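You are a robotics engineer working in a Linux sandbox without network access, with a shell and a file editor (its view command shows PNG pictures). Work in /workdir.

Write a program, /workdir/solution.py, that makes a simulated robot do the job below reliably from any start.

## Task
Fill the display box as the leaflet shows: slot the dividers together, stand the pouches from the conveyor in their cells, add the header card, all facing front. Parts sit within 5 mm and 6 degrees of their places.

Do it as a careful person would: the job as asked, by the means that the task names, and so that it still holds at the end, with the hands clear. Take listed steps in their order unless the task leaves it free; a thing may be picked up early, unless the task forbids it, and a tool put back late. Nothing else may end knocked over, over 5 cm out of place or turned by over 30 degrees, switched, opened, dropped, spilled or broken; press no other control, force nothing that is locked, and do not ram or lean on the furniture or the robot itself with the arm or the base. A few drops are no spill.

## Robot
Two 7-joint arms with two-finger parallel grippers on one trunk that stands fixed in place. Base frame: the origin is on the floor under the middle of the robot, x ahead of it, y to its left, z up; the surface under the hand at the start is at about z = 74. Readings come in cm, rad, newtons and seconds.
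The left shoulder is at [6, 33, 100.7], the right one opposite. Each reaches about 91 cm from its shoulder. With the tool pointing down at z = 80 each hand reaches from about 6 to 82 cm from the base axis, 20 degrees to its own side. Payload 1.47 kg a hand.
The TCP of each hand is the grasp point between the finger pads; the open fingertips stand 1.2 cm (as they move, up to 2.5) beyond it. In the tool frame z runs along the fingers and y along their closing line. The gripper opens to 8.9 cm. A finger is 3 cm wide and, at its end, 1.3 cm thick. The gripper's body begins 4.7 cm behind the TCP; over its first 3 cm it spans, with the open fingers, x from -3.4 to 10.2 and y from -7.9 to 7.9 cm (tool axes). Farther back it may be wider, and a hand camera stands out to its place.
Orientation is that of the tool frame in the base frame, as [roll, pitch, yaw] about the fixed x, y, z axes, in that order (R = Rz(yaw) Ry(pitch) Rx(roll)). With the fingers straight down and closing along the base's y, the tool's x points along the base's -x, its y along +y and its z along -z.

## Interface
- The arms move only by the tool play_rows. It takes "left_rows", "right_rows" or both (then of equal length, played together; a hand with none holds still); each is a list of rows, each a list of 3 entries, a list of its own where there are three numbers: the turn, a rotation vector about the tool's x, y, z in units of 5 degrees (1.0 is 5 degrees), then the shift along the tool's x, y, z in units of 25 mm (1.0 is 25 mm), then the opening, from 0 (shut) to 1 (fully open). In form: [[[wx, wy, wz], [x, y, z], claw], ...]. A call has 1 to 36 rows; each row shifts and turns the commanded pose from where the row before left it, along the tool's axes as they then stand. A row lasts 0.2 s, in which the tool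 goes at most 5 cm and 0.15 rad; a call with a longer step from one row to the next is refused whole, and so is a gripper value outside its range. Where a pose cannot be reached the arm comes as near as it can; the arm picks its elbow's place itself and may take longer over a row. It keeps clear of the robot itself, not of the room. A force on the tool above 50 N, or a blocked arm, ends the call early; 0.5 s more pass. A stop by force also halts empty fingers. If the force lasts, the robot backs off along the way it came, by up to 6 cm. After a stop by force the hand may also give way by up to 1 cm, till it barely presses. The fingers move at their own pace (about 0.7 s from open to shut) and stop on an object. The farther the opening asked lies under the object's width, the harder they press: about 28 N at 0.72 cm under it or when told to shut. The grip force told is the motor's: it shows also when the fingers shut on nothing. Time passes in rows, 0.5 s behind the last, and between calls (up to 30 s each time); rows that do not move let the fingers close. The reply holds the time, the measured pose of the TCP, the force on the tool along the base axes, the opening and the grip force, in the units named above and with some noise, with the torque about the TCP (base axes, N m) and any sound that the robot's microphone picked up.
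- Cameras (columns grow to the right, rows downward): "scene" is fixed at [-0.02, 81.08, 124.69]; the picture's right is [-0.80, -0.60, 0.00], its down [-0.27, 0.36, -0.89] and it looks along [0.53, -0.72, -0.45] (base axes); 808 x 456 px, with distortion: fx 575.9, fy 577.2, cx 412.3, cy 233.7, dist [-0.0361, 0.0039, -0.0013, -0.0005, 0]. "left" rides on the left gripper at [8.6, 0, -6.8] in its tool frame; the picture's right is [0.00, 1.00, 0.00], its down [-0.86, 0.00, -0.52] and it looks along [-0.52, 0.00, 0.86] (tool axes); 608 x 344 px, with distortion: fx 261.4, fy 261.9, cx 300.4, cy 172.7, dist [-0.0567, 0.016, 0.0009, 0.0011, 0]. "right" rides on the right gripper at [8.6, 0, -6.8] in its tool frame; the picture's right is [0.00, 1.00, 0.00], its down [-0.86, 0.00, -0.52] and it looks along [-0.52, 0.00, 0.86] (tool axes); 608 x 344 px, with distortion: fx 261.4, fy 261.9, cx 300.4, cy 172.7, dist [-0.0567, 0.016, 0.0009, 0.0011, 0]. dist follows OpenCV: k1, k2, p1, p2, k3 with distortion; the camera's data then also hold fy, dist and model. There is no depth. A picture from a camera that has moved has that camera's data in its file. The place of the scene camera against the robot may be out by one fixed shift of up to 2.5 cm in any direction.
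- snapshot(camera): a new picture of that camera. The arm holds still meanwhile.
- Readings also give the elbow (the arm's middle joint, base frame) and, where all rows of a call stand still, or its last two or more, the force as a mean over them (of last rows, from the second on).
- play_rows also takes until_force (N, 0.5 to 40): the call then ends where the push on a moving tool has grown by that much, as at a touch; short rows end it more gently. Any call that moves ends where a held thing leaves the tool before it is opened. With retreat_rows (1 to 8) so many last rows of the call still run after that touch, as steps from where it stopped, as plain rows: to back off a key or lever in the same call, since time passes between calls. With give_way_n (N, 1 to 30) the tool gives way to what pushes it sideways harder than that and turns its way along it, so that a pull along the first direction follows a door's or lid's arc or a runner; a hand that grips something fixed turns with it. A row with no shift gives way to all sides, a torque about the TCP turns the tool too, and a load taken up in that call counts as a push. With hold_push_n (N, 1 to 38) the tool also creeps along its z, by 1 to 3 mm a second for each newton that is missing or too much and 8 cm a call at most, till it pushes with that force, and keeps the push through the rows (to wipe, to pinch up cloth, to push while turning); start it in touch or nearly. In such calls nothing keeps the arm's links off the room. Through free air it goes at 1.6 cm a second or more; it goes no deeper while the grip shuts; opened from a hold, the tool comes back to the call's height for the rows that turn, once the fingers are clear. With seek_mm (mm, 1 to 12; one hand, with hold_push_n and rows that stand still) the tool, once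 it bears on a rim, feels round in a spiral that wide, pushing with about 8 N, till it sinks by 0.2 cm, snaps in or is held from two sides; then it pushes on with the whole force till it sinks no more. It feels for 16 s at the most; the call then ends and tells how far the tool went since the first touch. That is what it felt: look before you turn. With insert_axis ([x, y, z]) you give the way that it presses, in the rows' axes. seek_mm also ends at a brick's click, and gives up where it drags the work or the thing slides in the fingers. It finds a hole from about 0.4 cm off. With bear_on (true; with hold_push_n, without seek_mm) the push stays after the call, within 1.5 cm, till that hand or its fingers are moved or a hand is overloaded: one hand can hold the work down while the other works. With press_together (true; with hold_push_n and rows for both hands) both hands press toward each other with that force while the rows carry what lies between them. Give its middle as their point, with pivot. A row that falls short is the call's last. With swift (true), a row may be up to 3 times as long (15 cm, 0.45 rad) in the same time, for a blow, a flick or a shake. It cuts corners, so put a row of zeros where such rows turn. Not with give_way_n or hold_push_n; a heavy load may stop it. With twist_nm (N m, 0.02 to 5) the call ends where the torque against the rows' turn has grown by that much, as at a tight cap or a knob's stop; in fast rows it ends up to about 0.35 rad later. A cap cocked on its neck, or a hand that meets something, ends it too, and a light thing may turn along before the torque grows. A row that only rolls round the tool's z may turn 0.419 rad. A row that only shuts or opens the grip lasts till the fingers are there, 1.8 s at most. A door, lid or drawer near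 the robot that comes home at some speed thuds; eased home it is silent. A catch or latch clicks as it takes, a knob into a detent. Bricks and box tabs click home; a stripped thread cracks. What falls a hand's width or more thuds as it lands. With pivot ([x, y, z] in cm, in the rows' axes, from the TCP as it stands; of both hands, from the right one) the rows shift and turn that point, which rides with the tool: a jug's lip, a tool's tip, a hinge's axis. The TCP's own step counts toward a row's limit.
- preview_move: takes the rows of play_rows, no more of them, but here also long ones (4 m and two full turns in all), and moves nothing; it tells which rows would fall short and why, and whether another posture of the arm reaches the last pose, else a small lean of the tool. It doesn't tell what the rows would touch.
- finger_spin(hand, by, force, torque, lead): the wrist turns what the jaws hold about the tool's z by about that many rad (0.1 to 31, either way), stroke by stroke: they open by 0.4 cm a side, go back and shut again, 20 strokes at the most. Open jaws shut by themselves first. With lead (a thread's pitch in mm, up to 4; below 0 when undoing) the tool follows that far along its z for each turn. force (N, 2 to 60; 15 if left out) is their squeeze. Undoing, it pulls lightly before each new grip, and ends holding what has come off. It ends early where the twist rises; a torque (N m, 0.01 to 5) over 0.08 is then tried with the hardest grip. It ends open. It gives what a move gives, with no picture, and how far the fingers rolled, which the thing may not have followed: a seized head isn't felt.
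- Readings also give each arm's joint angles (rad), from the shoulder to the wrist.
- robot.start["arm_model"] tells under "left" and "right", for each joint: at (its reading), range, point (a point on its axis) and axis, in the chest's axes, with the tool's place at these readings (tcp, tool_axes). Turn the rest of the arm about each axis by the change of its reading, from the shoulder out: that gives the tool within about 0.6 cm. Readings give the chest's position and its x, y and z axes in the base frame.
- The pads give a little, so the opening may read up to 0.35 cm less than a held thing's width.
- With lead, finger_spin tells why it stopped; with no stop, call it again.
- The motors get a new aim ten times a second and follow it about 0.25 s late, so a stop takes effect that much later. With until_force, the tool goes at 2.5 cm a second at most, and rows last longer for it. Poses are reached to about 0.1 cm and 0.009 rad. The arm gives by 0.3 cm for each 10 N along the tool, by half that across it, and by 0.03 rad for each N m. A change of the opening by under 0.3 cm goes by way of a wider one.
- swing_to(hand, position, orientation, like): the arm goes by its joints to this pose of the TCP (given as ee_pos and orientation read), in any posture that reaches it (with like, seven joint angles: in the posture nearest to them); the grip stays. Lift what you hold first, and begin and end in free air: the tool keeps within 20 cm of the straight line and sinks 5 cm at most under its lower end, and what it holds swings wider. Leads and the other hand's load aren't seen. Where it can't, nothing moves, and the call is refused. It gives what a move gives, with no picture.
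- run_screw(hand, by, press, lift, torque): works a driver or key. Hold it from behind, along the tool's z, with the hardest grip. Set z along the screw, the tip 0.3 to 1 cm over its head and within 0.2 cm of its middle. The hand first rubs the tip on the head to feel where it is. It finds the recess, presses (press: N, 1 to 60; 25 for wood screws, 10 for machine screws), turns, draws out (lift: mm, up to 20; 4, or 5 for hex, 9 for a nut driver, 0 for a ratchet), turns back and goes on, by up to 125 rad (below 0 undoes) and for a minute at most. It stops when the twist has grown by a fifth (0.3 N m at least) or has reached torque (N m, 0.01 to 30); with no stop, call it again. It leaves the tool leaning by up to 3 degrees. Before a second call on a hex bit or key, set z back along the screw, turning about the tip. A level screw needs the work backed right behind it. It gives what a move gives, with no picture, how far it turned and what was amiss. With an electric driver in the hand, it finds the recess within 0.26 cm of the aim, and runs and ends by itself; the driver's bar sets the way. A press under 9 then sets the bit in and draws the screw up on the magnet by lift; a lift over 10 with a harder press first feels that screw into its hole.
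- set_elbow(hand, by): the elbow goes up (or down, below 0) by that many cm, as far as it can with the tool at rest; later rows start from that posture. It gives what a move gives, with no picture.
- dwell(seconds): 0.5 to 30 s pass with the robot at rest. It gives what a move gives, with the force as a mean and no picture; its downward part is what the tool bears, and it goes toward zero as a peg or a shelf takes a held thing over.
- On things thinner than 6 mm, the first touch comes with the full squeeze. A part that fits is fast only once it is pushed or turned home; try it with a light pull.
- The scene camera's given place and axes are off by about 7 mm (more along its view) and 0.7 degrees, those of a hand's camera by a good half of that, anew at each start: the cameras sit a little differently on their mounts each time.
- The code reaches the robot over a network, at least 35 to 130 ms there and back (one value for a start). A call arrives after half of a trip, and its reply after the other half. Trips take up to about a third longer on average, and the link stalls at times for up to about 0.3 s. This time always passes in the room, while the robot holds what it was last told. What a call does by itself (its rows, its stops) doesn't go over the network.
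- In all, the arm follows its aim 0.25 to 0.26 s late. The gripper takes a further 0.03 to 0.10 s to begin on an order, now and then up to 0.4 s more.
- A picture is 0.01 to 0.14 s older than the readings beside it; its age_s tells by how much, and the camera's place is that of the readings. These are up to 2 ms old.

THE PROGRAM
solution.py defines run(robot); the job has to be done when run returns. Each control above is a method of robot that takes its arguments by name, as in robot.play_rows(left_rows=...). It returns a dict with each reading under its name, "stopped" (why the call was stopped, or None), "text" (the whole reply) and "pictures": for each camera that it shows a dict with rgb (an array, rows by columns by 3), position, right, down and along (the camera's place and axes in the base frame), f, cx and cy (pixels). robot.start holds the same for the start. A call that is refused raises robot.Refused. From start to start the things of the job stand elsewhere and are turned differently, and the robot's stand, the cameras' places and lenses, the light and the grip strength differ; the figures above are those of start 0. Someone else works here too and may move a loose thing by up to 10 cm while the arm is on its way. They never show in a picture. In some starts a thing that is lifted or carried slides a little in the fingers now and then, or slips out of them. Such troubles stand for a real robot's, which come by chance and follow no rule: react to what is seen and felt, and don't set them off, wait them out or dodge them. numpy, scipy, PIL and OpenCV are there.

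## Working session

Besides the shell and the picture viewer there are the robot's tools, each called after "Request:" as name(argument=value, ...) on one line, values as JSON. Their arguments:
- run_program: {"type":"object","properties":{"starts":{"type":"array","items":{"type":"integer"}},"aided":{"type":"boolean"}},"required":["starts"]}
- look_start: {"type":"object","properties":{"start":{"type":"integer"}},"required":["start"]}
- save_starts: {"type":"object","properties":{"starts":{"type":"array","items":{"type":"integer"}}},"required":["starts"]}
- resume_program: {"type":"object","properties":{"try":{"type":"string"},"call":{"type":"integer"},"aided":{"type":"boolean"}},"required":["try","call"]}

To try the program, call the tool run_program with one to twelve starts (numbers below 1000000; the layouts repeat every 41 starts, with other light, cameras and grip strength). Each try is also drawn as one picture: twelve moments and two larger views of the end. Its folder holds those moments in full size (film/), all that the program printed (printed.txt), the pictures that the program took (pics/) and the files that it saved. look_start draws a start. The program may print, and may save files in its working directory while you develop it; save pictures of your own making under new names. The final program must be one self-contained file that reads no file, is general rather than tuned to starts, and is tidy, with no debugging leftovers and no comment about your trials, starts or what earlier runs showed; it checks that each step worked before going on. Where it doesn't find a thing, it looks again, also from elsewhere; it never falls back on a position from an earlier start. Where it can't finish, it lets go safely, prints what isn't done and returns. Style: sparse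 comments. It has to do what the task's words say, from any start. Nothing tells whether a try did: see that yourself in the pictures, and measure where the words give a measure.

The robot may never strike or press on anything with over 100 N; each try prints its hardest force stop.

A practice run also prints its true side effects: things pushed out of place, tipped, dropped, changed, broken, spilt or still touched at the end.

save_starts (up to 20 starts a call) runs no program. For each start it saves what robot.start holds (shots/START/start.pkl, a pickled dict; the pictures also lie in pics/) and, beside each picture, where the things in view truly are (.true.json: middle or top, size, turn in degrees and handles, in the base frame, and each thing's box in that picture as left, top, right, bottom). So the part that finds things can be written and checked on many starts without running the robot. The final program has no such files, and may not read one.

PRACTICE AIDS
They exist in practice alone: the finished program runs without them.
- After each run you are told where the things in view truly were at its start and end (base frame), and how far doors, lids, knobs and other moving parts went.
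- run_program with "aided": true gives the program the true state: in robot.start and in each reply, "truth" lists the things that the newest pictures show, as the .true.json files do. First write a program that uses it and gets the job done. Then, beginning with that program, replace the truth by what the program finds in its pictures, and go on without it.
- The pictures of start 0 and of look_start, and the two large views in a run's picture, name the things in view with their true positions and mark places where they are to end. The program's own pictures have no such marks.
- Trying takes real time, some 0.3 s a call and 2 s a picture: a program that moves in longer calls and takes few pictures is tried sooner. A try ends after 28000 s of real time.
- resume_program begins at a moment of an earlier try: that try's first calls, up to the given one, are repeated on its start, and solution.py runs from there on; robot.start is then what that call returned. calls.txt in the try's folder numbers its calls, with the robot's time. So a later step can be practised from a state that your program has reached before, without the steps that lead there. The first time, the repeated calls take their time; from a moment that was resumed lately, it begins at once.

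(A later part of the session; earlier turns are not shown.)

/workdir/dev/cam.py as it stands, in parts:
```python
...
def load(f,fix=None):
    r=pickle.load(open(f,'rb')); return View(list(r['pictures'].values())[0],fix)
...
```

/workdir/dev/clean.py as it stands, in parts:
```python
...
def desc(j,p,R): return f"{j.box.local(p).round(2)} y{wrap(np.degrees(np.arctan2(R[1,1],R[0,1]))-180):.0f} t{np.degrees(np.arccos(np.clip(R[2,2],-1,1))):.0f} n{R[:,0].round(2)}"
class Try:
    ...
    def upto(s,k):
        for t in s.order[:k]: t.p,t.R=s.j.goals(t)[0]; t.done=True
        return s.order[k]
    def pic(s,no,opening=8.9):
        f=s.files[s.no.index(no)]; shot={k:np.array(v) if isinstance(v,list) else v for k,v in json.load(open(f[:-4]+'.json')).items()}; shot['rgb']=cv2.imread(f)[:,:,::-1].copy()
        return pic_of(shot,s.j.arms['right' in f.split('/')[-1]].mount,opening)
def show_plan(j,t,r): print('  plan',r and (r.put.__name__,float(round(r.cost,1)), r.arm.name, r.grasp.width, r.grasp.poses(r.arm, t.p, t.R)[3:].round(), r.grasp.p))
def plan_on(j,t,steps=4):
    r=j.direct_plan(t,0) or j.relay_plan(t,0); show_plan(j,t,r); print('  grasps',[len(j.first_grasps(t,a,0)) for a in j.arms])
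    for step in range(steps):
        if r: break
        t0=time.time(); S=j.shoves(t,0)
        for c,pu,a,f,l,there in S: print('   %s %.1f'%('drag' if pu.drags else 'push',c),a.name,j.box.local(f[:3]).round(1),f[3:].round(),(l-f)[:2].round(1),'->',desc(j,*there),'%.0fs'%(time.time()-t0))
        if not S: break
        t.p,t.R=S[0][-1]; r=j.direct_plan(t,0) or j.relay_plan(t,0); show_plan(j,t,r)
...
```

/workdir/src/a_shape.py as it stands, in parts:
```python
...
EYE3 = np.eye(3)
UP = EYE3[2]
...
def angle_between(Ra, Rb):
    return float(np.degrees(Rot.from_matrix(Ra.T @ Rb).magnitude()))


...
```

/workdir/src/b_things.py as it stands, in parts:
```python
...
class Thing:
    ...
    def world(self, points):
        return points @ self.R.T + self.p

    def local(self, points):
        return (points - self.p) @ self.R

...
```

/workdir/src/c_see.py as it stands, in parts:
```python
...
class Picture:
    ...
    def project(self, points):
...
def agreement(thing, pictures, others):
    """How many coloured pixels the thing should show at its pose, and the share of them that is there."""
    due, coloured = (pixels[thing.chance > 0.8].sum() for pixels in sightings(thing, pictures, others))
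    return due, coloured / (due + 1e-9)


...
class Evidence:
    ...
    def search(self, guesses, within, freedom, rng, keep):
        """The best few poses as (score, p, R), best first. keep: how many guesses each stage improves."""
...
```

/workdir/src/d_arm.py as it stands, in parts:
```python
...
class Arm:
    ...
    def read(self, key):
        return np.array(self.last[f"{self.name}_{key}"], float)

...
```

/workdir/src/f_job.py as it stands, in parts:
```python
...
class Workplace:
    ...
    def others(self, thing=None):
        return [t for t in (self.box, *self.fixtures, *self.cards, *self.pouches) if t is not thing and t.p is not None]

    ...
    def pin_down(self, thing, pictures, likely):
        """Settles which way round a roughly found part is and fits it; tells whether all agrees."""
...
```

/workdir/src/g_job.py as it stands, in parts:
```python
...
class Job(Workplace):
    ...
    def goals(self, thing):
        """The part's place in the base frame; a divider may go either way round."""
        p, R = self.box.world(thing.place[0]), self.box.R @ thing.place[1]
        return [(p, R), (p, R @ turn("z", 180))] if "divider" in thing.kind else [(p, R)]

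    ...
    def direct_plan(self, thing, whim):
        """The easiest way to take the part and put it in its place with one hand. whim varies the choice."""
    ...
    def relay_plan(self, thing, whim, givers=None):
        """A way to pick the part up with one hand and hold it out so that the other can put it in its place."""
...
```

View /workdir/runs/053_start4001/film.png

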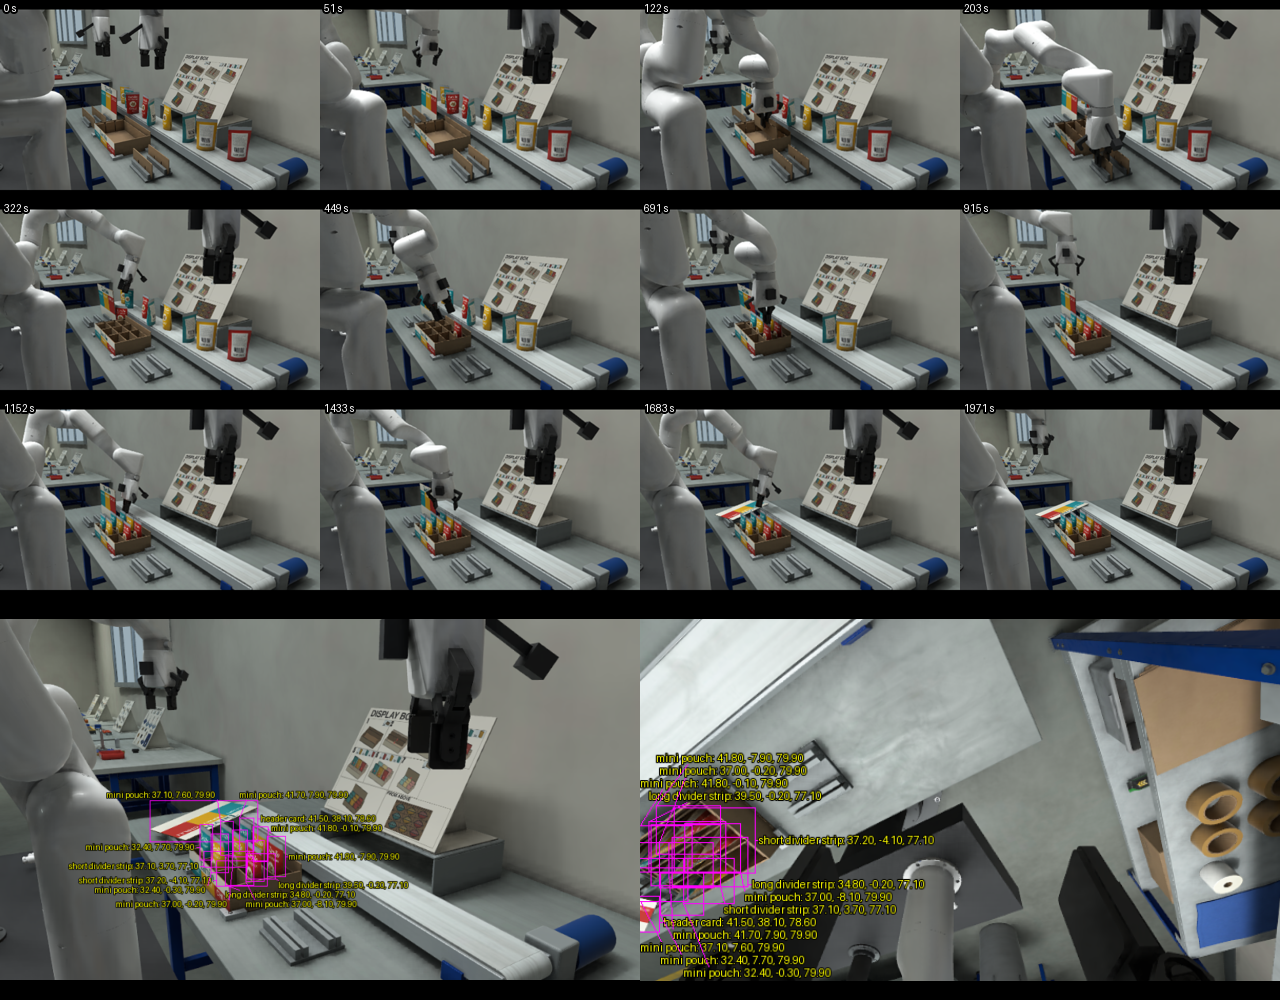

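```bash
cd /workdir; ls runs/053_start4001/pics | tail -4; ls runs/053_start4001/pics | wc -l; cat dev/clean.py; cat dev/mont.py; cat dev/t34.py
```

```text
756_left.json
756_left.png
758_left.json
758_left.png
388
# rebuilds the believed state of a clean try from its pictures
exec(open('/workdir/dev/lib.py').read())
def desc(j,p,R): return f"{j.box.local(p).round(2)} y{wrap(np.degrees(np.arctan2(R[1,1],R[0,1]))-180):.0f} t{np.degrees(np.arccos(np.clip(R[2,2],-1,1))):.0f} n{R[:,0].round(2)}"
class Try:
    def __init__(s,name):
        s.name=name; s.dir=f'/workdir/runs/{name}'; n=int(name.split('start')[1]); s.files=[f for f in sorted(glob.glob(s.dir+'/pics/*t.png'),key=lambda f:int(f.split('/')[-1].split('_')[0])) if '/000_' not in f]
        s.no=[int(f.split('/')[-1].split('_')[0]) for f in s.files]; s.calls=[int(l.split()[0]) for l in open(s.dir+'/calls.txt') if 'snapshot' in l]
        class R_: start=pickle.load(open(f'/workdir/shots/{n}/start.pkl','rb'))
        s.j=j=Job(R_); f=f'{s.dir}/state.pkl'; s.W=W=[j.box]+j.cards+j.pouches
        if not os.path.exists(f):
            it=iter(s.no); j.snap=lambda a,t=None: s.pic(next(it)); j.travel=lambda a,g: True; j.survey(); del j.snap,j.travel
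            pickle.dump(([(t.p,t.R) for t in W],[a.mount for a in j.arms]),open(f,'wb'))
        P,M=pickle.load(open(f,'rb'))
        for t,q in zip(W,P): t.p,t.R=q
        for a,m in zip(j.arms,M): a.mount[:]=m; a.aim=a.rest.copy()
        for x in j.fixtures: x.p,x.R=j.box.p,j.box.R
        j.unsurveyed=Blocks.spanning(); s.order=j.assign(); j.grips=1; j.arm=j.arms[0]
    def upto(s,k):
        for t in s.order[:k]: t.p,t.R=s.j.goals(t)[0]; t.done=True
        return s.order[k]
    def pic(s,no,opening=8.9):
        f=s.files[s.no.index(no)]; shot={k:np.array(v) if isinstance(v,list) else v for k,v in json.load(open(f[:-4]+'.json')).items()}; shot['rgb']=cv2.imread(f)[:,:,::-1].copy()
        return pic_of(shot,s.j.arms['right' in f.split('/')[-1]].mount,opening)
def show_plan(j,t,r): print('  plan',r and (r.put.__name__,float(round(r.cost,1)), r.arm.name, r.grasp.width, r.grasp.poses(r.arm, t.p, t.R)[3:].round(), r.grasp.p))
def plan_on(j,t,steps=4):
    r=j.direct_plan(t,0) or j.relay_plan(t,0); show_plan(j,t,r); print('  grasps',[len(j.first_grasps(t,a,0)) for a in j.arms])
    for step in range(steps):
        if r: break
        t0=time.time(); S=j.shoves(t,0)
        for c,pu,a,f,l,there in S: print('   %s %.1f'%('drag' if pu.drags else 'push',c),a.name,j.box.local(f[:3]).round(1),f[3:].round(),(l-f)[:2].round(1),'->',desc(j,*there),'%.0fs'%(time.time()-t0))
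        if not S: break
        t.p,t.R=S[0][-1]; r=j.direct_plan(t,0) or j.relay_plan(t,0); show_plan(j,t,r)
def wire(P,t,scale=1):
    im=cv2.resize(np.clip(P.image[:,:,::-1],0,255).astype(np.uint8),None,fx=scale,fy=scale,interpolation=cv2.INTER_CUBIC)
    for u in P.project(t.world(t.rim[:,:3] if t.rim is not None else t.hull)): cv2.circle(im,tuple(((u+.5)*scale).astype(int).tolist()),1,(0,255,0),-1)
    return im
import sys,cv2,numpy as np
# usage: mont.py out cols scale rot files...
out,cols,sc,rot=sys.argv[1],int(sys.argv[2]),float(sys.argv[3]),int(sys.argv[4])
ims=[]
for f in sys.argv[5:]:
    im=cv2.imread(f)
    if rot: im=im[::-1,::-1].copy()
    im=cv2.resize(im,None,fx=sc,fy=sc,interpolation=cv2.INTER_CUBIC if sc>=1 else cv2.INTER_AREA)
    cv2.putText(im,'/'.join(f.split('/')[-2:])[-30:],(4,14),0,0.45,(0,255,255),1)
    ims.append(im)
h=max(i.shape[0] for i in ims);w=max(i.shape[1] for i in ims)
M=np.zeros((h*((len(ims)+cols-1)//cols),w*cols,3),np.uint8)
for k,i in enumerate(ims): M[k//cols*h:k//cols*h+i.shape[0],k%cols*w:k%cols*w+i.shape[1]]=i
cv2.imwrite(out,M)
exec(open('/workdir/dev/clean.py').read())
T=Try('042_start3010'); j=T.j; t=T.upto(12); rng=np.random.default_rng(int(sys.argv[1]))
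for x,y,a in eval(sys.argv[2]):
    t.R=turn('z',a)@turn('y',99); t.p=j.box.world(np.array([x,y,-(t.hull@t.R[2]).min()])); t.pushes=[]; print('CASE',x,y,a,'room %.1f'%t.core.room(t.p+.2*UP,t.R,j.surroundings(t))[0]); plan_on(j,t,3)
```

```bash
cd /workdir; cat > /tmp/l.py <<'E'
import glob,sys
d=sys.argv[1]
files=[f for f in sorted(glob.glob(d+'/pics/*t.png'),key=lambda f:int(f.split('/')[-1].split('_')[0])) if '/000_' not in f]
calls=[l.split() for l in open(d+'/calls.txt') if 'snapshot' in l]
print(len(files),len(calls))
print(' '.join(f"{f.split('/')[-1][:-4].replace('_left','L').replace('_right','R')}:c{c[0]}:{float(c[1]):.0f}s" for f,c in zip(files,calls) if float(c[1])>float(sys.argv[2]) and float(c[1])<float(sys.argv[3])))
E
python3 /tmp/l.py runs/053_start4001 300 470; python3 /tmp/l.py runs/053_start4001 850 2000
```

```text
191 191
187L:c158:303s 189L:c160:307s 193L:c163:322s 195L:c165:327s 199L:c168:340s 201L:c170:344s 203L:c172:350s 205L:c174:356s 212L:c180:367s 214L:c182:375s 217L:c184:379s 219L:c186:386s 221L:c188:396s 225L:c191:403s 229R:c195:415s 231R:c197:418s 233R:c199:421s 240R:c205:436s 250R:c214:449s 252R:c216:453s 256L:c220:461s 258L:c222:465s 260L:c224:469s
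191 191
465L:c417:863s 467L:c419:867s 474L:c426:895s 476L:c428:901s 479L:c430:914s 481L:c432:919s 483L:c434:930s 485L:c436:933s 494L:c444:965s 498L:c448:981s 505L:c455:1016s 508L:c457:1023s 515L:c464:1058s 517L:c466:1065s 525L:c473:1099s 527L:c475:1104s 529L:c477:1109s 531L:c479:1113s 534L:c482:1127s 537L:c485:1137s 546L:c493:1178s 548L:c495:1181s 550L:c497:1190s 552L:c499:1194s 554L:c501:1205s 558L:c504:1213s 565L:c511:1246s 568L:c514:1255s 576L:c521:1290s 578L:c523:1299s 580L:c525:1304s 582L:c527:1306s 584L:c529:1319s 586L:c531:1326s 588L:c533:1332s 590L:c535:1336s 592L:c537:1346s 594L:c539:1350s 597L:c541:1360s 600L:c544:1367s 607L:c551:1398s 609L:c553:1401s 617L:c560:1433s 619L:c562:1438s 621L:c564:1444s 623L:c566:1450s 625L:c568:1465s 628L:c571:1474s 635L:c578:1506s 638L:c580:1513s 640L:c582:1517s 642L:c584:1520s 644L:c586:1531s 646L:c588:1534s 654L:c596:1570s 656L:c598:1574s 664L:c605:1599s 666L:c607:1602s 673L:c614:1628s 675L:c616:1635s 677L:c618:1639s 679L:c620:1642s 681L:c622:1655s 684L:c625:1666s 693L:c633:1700s 695L:c635:1708s 702L:c642:1742s 705L:c645:1752s 707L:c647:1757s 709L:c649:1760s 712L:c651:1771s 714L:c653:1774s 721L:c660:1810s 723L:c662:1818s 730L:c669:1850s 732L:c671:1858s 734L:c673:1863s 737L:c675:1870s 739L:c677:1881s 742L:c680:1888s 744L:c682:1894s 746L:c684:1899s 753L:c691:1948s 756L:c694:1956s 758L:c696:1964s
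```

```bash
cd /workdir/runs/053_start4001/pics; python3 /workdir/dev/mont.py /tmp/v.png 4 0.66 0 {195,199,205,467,476,485,498,508,517,531,537,552,558,568,594,600,609,628,638,646,656,666,684,695}_left.png
```

```text
(no output)
```

View /tmp/v.png

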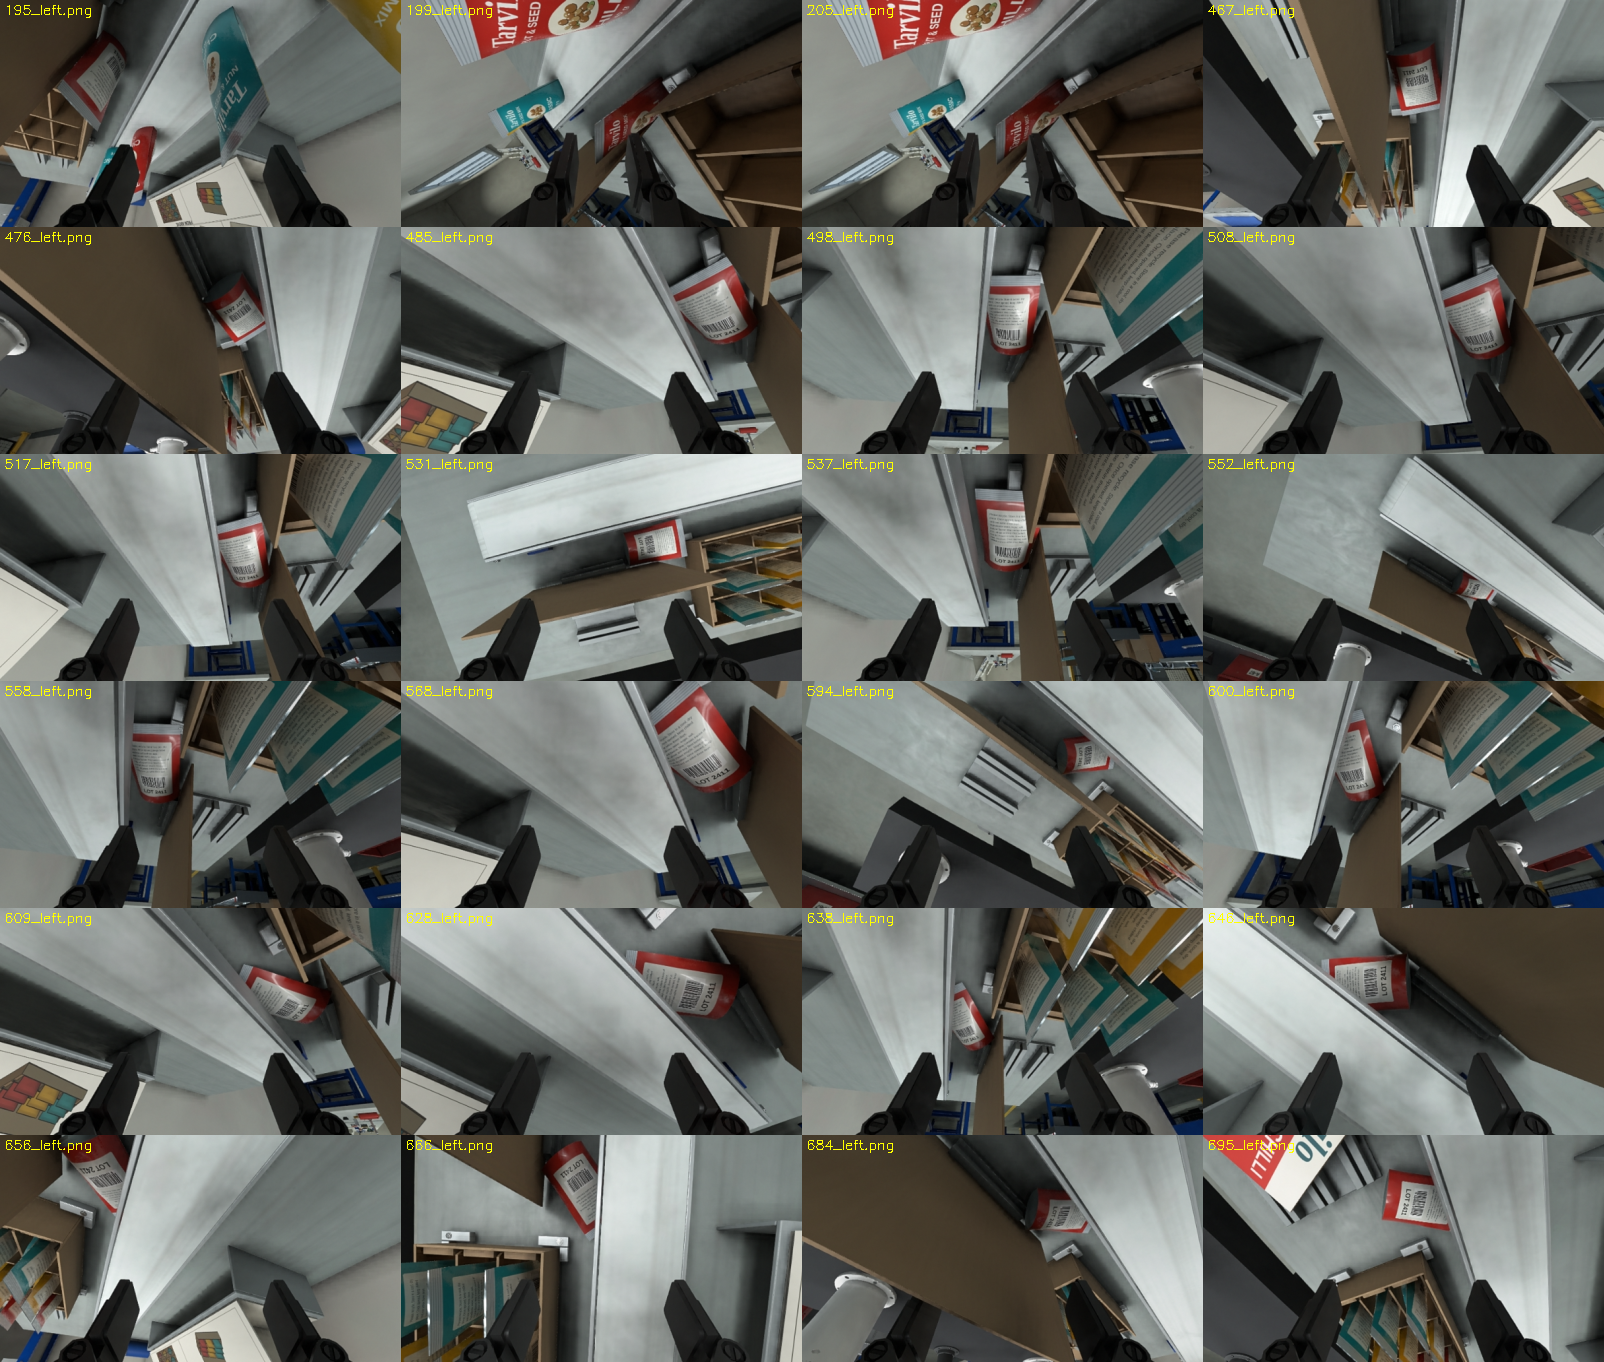

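```bash
cd /workdir; sed -n 1,60p src/b_things.py; sed -n 132,153p src/b_things.py; sed -n 160,192p runs/053_start4001/calls.txt | awk '{printf "%s:%s:%s ",$1,$2,substr($4,1,4)}'; cd runs/053_start4001/pics; python3 /workdir/dev/mont.py /tmp/v.png 3 0.9 0 {189,193,195,201,203,205,212,214,217}_left.png
```

```text
# Parts have their thickness along x (the front looks along -x), their width along y and their top along z.
# The box's frame stands on the table under the middle of its cells.
COLOURS = ("card",) + FLAVOURS
FLOOR, RIM, BACK_TOP, BACK_FACE = 0.35, 5.95, 7.3, 7.7
BELT_TOP, BELT_MIDDLE, RACK_FLOOR, RACK_TOP, TABLE_EDGE = 6.0, 18.0, 0.8, 2.7, -13.2
ROW_PITCH, COLUMN_PITCH = 4.7, 7.9
CLEARINGS = np.array([(3, -41), (-9, -18), (-9, 19), (8, 53), (31, -38), (31, 28)])
# How far a pose may be off along and about a thing's own axes.
STANDING = np.array([1.0, 1.0, 0.004, 0.02, 0.02, 12.0])
RACKED = np.array([0.6, 0.6, 0.004, 0.02, 0.6, 2.0])
LEANING = np.array([0.6, 0.6, 0.004, 0.02, 3.0, 2.0])
ANYHOW = np.array([0.6, 0.6, 0.6, 6.0, 6.0, 6.0])


class Thing:
    """A rigid thing: blocks bound it and core lies within it.

    patches are convex areas of one colour, marks sample its skin, rim a card's edges.
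    """

    def __init__(self, kind, blocks, colours=(), patches=(), marks=None, hull=None, rim=None, core=None):
        self.kind, self.blocks, self.colours, self.patches, self.rim = kind, blocks, colours, patches, rim
        self.core = core or blocks
        self.name = kind if kind != "pouch" else colours[0] + " pouch"
        self.hull = blocks.corners().reshape(-1, 3) if hull is None else hull
        self.half = np.abs(self.hull).max(0)
        self.radius = np.linalg.norm(self.half) + 0.5
        if marks is not None:
            self.point, self.normal, self.area = marks[:, :3], marks[:, 3:6], marks[:, 6]
            self.colour, self.chance = marks[:, 7].astype(int), marks[:, 8]
        self.p, self.R = None, EYE3
        self.play = {"pouch": STANDING, "header card": LEANING}.get(kind, RACKED)
        self.home, self.place, self.doubt = None, None, None
        self.pushes, self.missed_at = [], np.zeros(3)
        self.done = self.fallen = self.caught = False

    def world(self, points):
        return points @ self.R.T + self.p

    def local(self, points):
        return (points - self.p) @ self.R

    def solid(self):
        return self.blocks.placed(self.p, self.R)

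    def foot(self):
        """The height of the lowest point over the table."""
        return self.world(self.hull)[:, 2].min() - TABLE


def flat_marks(span, normal, colour, step, chance=0.95):
    ends = np.reshape(span, (3, 2)).astype(float)
    size = ends[:, 1] - ends[:, 0]
    counts = np.maximum(np.round(size / step), 1).astype(int)
    points = ends[:, 0] + (np.array(list(np.ndindex(*counts))) + 0.5) / counts * size
    area = np.prod(size[size > 0]) / len(points)
    return np.array([[*p, *normal, area, COLOURS.index(colour), chance] for p in points])


def rim_marks(*edges):
    core = Blocks.spanning((-1.45, 1.45, -1.1, 1.1, -5.5, -1.5), (-0.7, 0.7, -2.4, 2.4, -5.5, 1), (-0.1, 0.1, -3.1, 3.1, -5.5, 5.5))
    return Thing("pouch", blocks, (flavour,), [(flavour, body, None)], np.array(marks), hull, core=core)


def make_part(kind, flavour=FLAVOURS[0]):
    return make_pouch(flavour) if kind == "pouch" else make_header() if kind == "header card" else make_divider(kind)


def make_fixtures():
    """The bench, the leaflet on its stand and the box's printed front, in the frame of the box between its stops."""
    stops = [(x - 2.15, x + 2.15, y - 2.2, y + 2.2, 0, 1.2) for x in (-6.35, 7.2) for y in (-12.15, 12.15)]
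    racks = [(-7.3, 7.3, 24, 37, 0, RACK_FLOOR), (-5, 5, -33, -21, 0, RACK_FLOOR)]
    racks += [(x + 0.25 * s, x + 1.25 * s, y - 6.1, y + 6.1, 0, RACK_TOP)
              for x, y in ((-5.5, 30.5), (0, 30.5), (5.5, 30.5), (-3, -27), (3, -27)) for s in (-1, 1)]
    conveyor = [(12.75, 23.2, -66, 48, 2.4, 5.6), (13.4, 22.5, -66, 48, 2.4, BELT_TOP)]
    conveyor += [(12.1, 23.8, y - 2.2, y + 2.2, 0, 2.7) for y in (-49, 39)]
    bench = Blocks.spanning((TABLE_EDGE, 90, -150, 150, -8, 0), *conveyor, *racks, *stops)
    sheet = Blocks.spanning((-0.8, 2, -22, 22, -16.5, 17)).placed([40.4, -5, 22.3], turn("y", 36))
    stand = Blocks.spanning((29.6, 34, -28, 18.5, 7, 9.8), *[(29.6, 50, y - 1.2, y + 1.2, 0, 10) for y in (-27.2, 17.5)])
    panel = Blocks.spanning((-7.2, -7.1, -12.8, 12.8, 0, RIM - 0.3))
    return [Thing("bench", bench), Thing("leaflet", Blocks.joined([sheet, stand]), COLOURS), Thing("front panel", panel, FLAVOURS)]

160:306.9:snap 161:315.5:set_ 162:321.7:play 163:321.8:snap 164:327.1:play 165:327.2:snap 166:337.6:play 167:339.5:play 168:339.6:snap 169:344.4:play 170:344.4:snap 171:350.3:play 172:350.3:snap 173:356.2:play 174:356.2:snap 175:358.9:play 176:360.4:play 177:361.6:play 178:362.9:play 179:367.4:play 180:367.4:snap 181:375.1:play 182:375.2:snap 183:379.0:play 184:379.1:snap 185:385.9:play 186:385.9:snap 187:395.9:play 188:396.0:snap 189:397.6:set_ 190:403.4:play 191:403.4:snap 192:411.7:play 
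```

View /tmp/v.png

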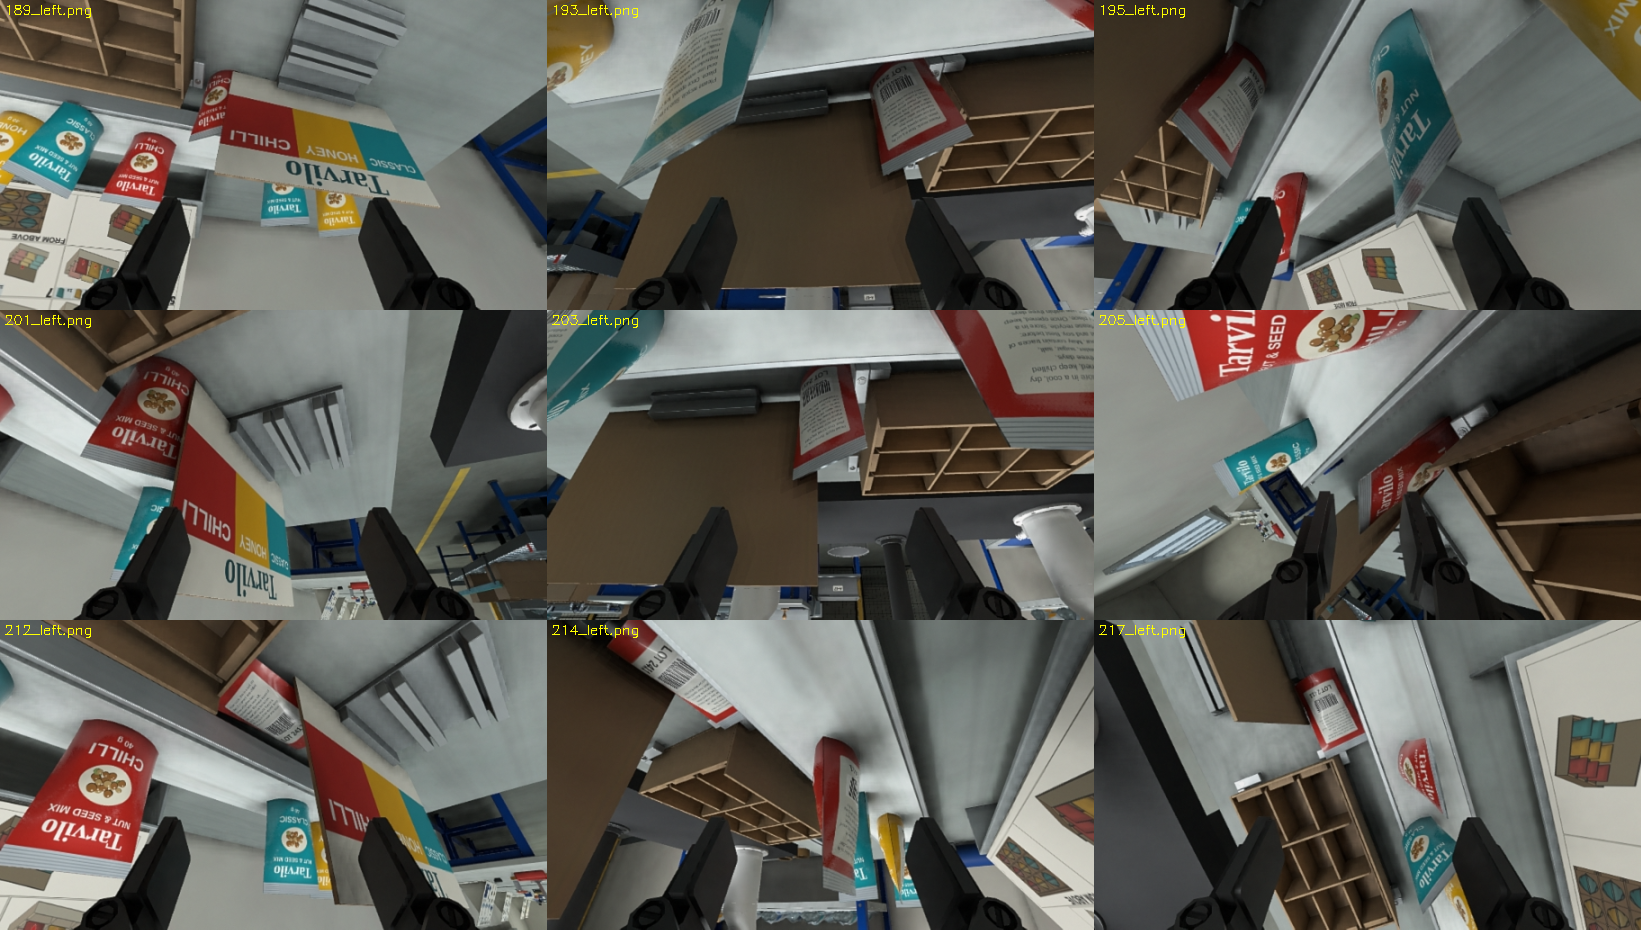

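Request:
save_starts(starts=[4001])

```text
shots/4001: start.pkl, pics/000_scene.true.json, pics/000_right.true.json, pics/000_left.true.json
```

```bash
cd /workdir; cat > dev/t36.py <<'E'
exec(open('/workdir/dev/clean.py').read())
T=Try('053_start4001'); j=T.j
print([(t.name,j.box.local(t.p).round().tolist()) for t in T.order[4:]])
t=[u for u in j.pouches if 'red' in u.name and abs(j.box.local(u.p)[1]-18.5)<2][0]; k=T.order.index(t); T.upto(k); print(k)
def find(nos,near):
    P=[T.pic(n) for n in nos]; t.p=None
    s,t.p,t.R=j.search(t,P,(j.box.world(np.array(near,float)),EYE3))[0]; ok=j.pin_down(t,P,EYE3); print(nos,ok,desc(j,t.p,t.R),'top',j.box.local(t.world(5.5*UP)).round(1)); return P
P=find([187,189,193,195,201,203],[10,17,6]); pickle.dump((t.p,t.R),open('/tmp/lean.pkl','wb'))
r=j.direct_plan(t,1) or j.relay_plan(t,1); show_plan(j,t,r); print(angle_between(r.grasp.R,r.grasp.held_R), r.coming)
Q=T.pic(205,3); print('stayed',agreement(t,[Q],j.others(t)))
ims=[]
for p in (P[2],P[4],P[5],Q):
    im=np.clip(p.image[:,:,::-1],0,255).astype(np.uint8).copy()
    for u in p.project(t.world(t.hull)): cv2.circle(im,tuple((u+.5).astype(int).tolist()),1,(0,255,0),-1)
    ims.append(im)
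cv2.imwrite('/tmp/v.png',np.vstack([np.hstack(ims[:2]),np.hstack(ims[2:])]))
out=[]
for u in T.order[:13]:
    if u is not t: u.p,u.R=j.goals(u)[0]; u.done=True
for nos in ([465,467,474,476],[592,594,597,600],[640,642,644,646]):
    find(nos,[10,18,2]); out.append((t.p,t.R))
pickle.dump(out,open('/tmp/flat.pkl','wb'))
E
time python3 dev/t36.py
```

```text
[('red pouch', [15.0, 18.0, 11.0]), ('teal pouch', [17.0, 29.0, 11.0]), ('yellow pouch', [19.0, 39.0, 11.0]), ('teal pouch', [15.0, -1.0, 11.0]), ('yellow pouch', [18.0, -10.0, 11.0]), ('red pouch', [17.0, 9.0, 11.0]), ('teal pouch', [18.0, -25.0, 11.0]), ('yellow pouch', [18.0, -34.0, 11.0]), ('red pouch', [22.0, -45.0, 11.0]), ('header card', [6.0, 30.0, 10.0])]
4
[187, 189, 193, 195, 201, 203] True [ 7.87 17.38  5.5 ] y-54 t0 n[ 0.81  0.58 -0.  ] top [ 7.9 17.4 11. ]
  plan ('offer', 17.1, 'left', 0.3, array([126., -15.,  45.]), array([-1.13, -3.33,  5.81]))
45.00000000000001 3.5
stayed (np.float64(2557.516456887706), np.float64(0.9391785553588269))
[465, 467, 474, 476] True [ 9.57 19.01  1.58] y10 t92 n[ 0.01 -0.03  1.  ] top [10.6 13.6  1.4]
[592, 594, 597, 600] True [11.46 20.29  1.23] y40 t101 n[ 0.13 -0.15  0.98] top [14.9 16.2  0.2]
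[640, 642, 644, 646] True [11.44 20.26  1.34] y39 t100 n[ 0.08 -0.17  0.98] top [14.9 16.1  0.4]
real	1m49.793s
user	1m48.252s
sys	0m1.445s
```

View /tmp/v.png

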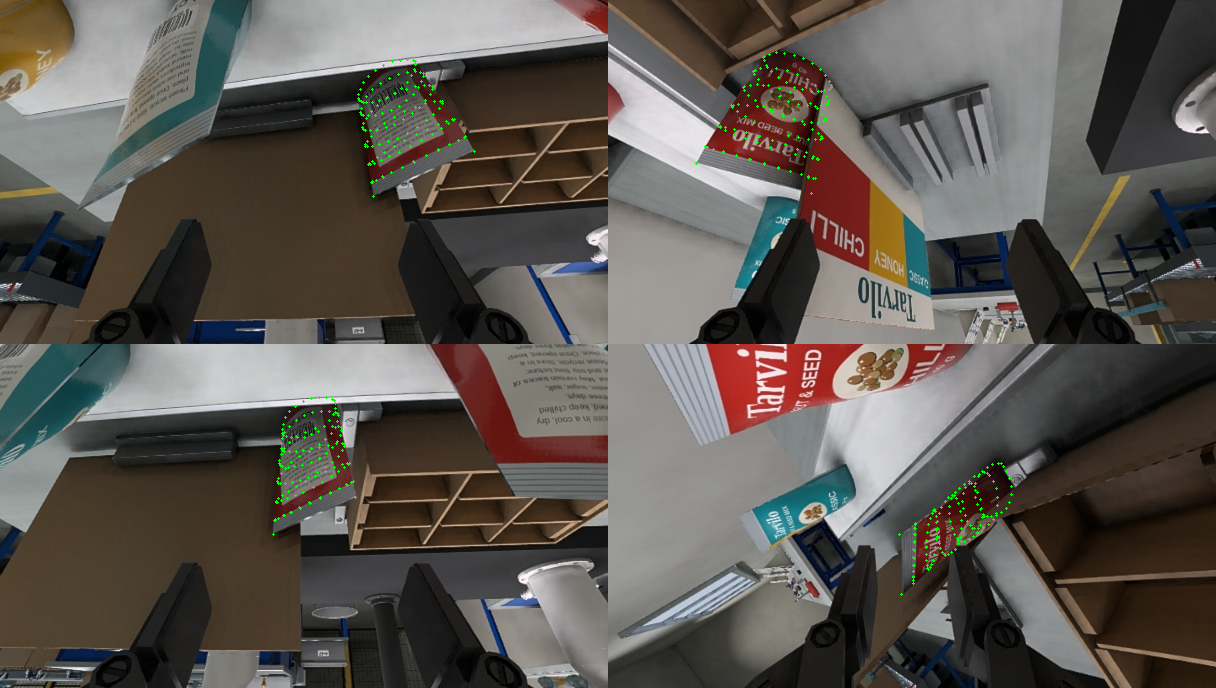

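```bash
cd /workdir; cat > dev/t37.py <<'E'
exec(open('/workdir/dev/clean.py').read())
T=Try('053_start4001'); j=T.j; t=T.upto(4); h=j.cards[4]; hp=h.p.copy()
dx=float(sys.argv[1]); h.p=hp+j.bench.R@[dx,0,0]; c=int(sys.argv[2])
if c<0:
    t.p,t.R=pickle.load(open('/tmp/lean.pkl','rb'))
else:
    for u in T.order[:13]:
        if u is not t: u.p,u.R=j.goals(u)[0]; u.done=True
    t.p,t.R=pickle.load(open('/tmp/flat.pkl','rb'))[c]
print('CASE',dx,c,desc(j,t.p,t.R)); plan_on(j,t,2)
E
nproc; for a in "-5.5 -1" "0 0" "-5.5 0" "-11 0" "0 1" "-5.5 1" "-11 1"; do (OMP_NUM_THREADS=1 python3 dev/t37.py $a > "/tmp/o_$a.txt" 2>&1 &) ; done; sleep 45; while pgrep -f t37.py >/dev/null; do sleep 2; done; cat /tmp/o_-5.5\ -1.txt /tmp/o_*\ 0.txt /tmp/o_*\ 1.txt
```

```text
2
CASE -5.5 -1 [ 7.87 17.38  5.5 ] y-54 t0 n[ 0.81  0.58 -0.  ]
  plan ('insert', 1.6, 'left', 0.3, array([126.,   0.,  -0.]), array([-0.  , -0.  ,  6.45]))
  grasps [36, 11]
CASE -11.0 0 [ 9.57 19.01  1.58] y10 t92 n[ 0.01 -0.03  1.  ]
  plan None
  grasps [0, 0]
CASE -5.5 0 [ 9.57 19.01  1.58] y10 t92 n[ 0.01 -0.03  1.  ]
  plan None
  grasps [0, 0]
CASE 0.0 0 [ 9.57 19.01  1.58] y10 t92 n[ 0.01 -0.03  1.  ]
  plan None
  grasps [0, 0]
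CASE -11.0 1 [11.46 20.29  1.23] y40 t101 n[ 0.13 -0.15  0.98]
  plan None
  grasps [0, 0]
   push 80.6 left [10.3 28.2  2.9] [180.   0.  -0.] [-0.  -2.2] -> [11.46 18.79  1.23] y40 t101 n[ 0.13 -0.15  0.98] 26s
   push 80.9 left [10.3 28.2  2.9] [180.   0.  -0.] [-0.  -4.2] -> [11.46 16.79  1.23] y40 t101 n[ 0.13 -0.15  0.98] 26s
   push 81.1 left [10.3 28.2  3.9] [180.   0.  -0.] [-0.  -2.2] -> [11.46 18.79  1.23] y40 t101 n[ 0.13 -0.15  0.98] 26s
  plan None
   push 80.8 left [10.3 26.7  2.9] [180.   0.  -0.] [-0.  -2.7] -> [11.46 16.79  1.23] y40 t101 n[ 0.13 -0.15  0.98] 12s
   push 81.3 left [10.3 26.7  3.9] [180.   0.  -0.] [-0.  -2.7] -> [11.46 16.79  1.23] y40 t101 n[ 0.13 -0.15  0.98] 12s
   push 81.3 left [10.3 26.7  2.9] [180.   0.  -0.] [-0.  -4.7] -> [11.46 14.79  1.23] y40 t101 n[ 0.13 -0.15  0.98] 12s
  plan None
CASE -5.5 1 [11.46 20.29  1.23] y40 t101 n[ 0.13 -0.15  0.98]
  plan None
  grasps [0, 0]
   push 80.6 left [10.3 28.2  2.9] [180.   0.  -0.] [-0.  -2.2] -> [11.46 18.79  1.23] y40 t101 n[ 0.13 -0.15  0.98] 27s
   push 80.9 left [10.3 28.2  2.9] [180.   0.  -0.] [-0.  -4.2] -> [11.46 16.79  1.23] y40 t101 n[ 0.13 -0.15  0.98] 27s
   push 81.1 left [10.3 28.2  3.9] [180.   0.  -0.] [-0.  -2.2] -> [11.46 18.79  1.23] y40 t101 n[ 0.13 -0.15  0.98] 27s
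  plan None
   push 80.8 left [10.3 26.7  2.9] [180.   0.  -0.] [-0.  -2.7] -> [11.46 16.79  1.23] y40 t101 n[ 0.13 -0.15  0.98] 16s
   push 81.3 left [10.3 26.7  3.9] [180.   0.  -0.] [-0.  -2.7] -> [11.46 16.79  1.23] y40 t101 n[ 0.13 -0.15  0.98] 16s
   push 81.3 left [10.3 26.7  2.9] [180.   0.  -0.] [-0.  -4.7] -> [11.46 14.79  1.23] y40 t101 n[ 0.13 -0.15  0.98] 16s
  plan None
CASE 0.0 1 [11.46 20.29  1.23] y40 t101 n[ 0.13 -0.15  0.98]
  plan None
  grasps [0, 0]
   push 85.4 left [11.  26.3  5.7] [180. -15.  -0.] [-0.  -2.2] -> [11.46 18.79  1.23] y40 t101 n[ 0.13 -0.15  0.98] 10s
   push 85.7 left [11.  26.3  5.7] [180. -15.  -0.] [-0.  -4.2] -> [11.46 16.79  1.23] y40 t101 n[ 0.13 -0.15  0.98] 10s
   push 86.2 left [11.  26.3  5.7] [180. -15.  -0.] [-0.  -6.2] -> [11.46 14.79  1.23] y40 t101 n[ 0.13 -0.15  0.98] 10s
  plan None
   push 85.6 left [11.  24.8  5.7] [180. -15.  -0.] [-0.  -2.7] -> [11.46 16.79  1.23] y40 t101 n[ 0.13 -0.15  0.98] 8s
   push 86.1 left [11.  24.8  5.7] [180. -15.  -0.] [-0.  -4.7] -> [11.46 14.79  1.23] y40 t101 n[ 0.13 -0.15  0.98] 8s
   push 86.8 left [11.  24.8  5.7] [180. -15.  -0.] [-0.  -6.7] -> [11.46 12.79  1.23] y40 t101 n[ 0.13 -0.15  0.98] 8s
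  plan None
```

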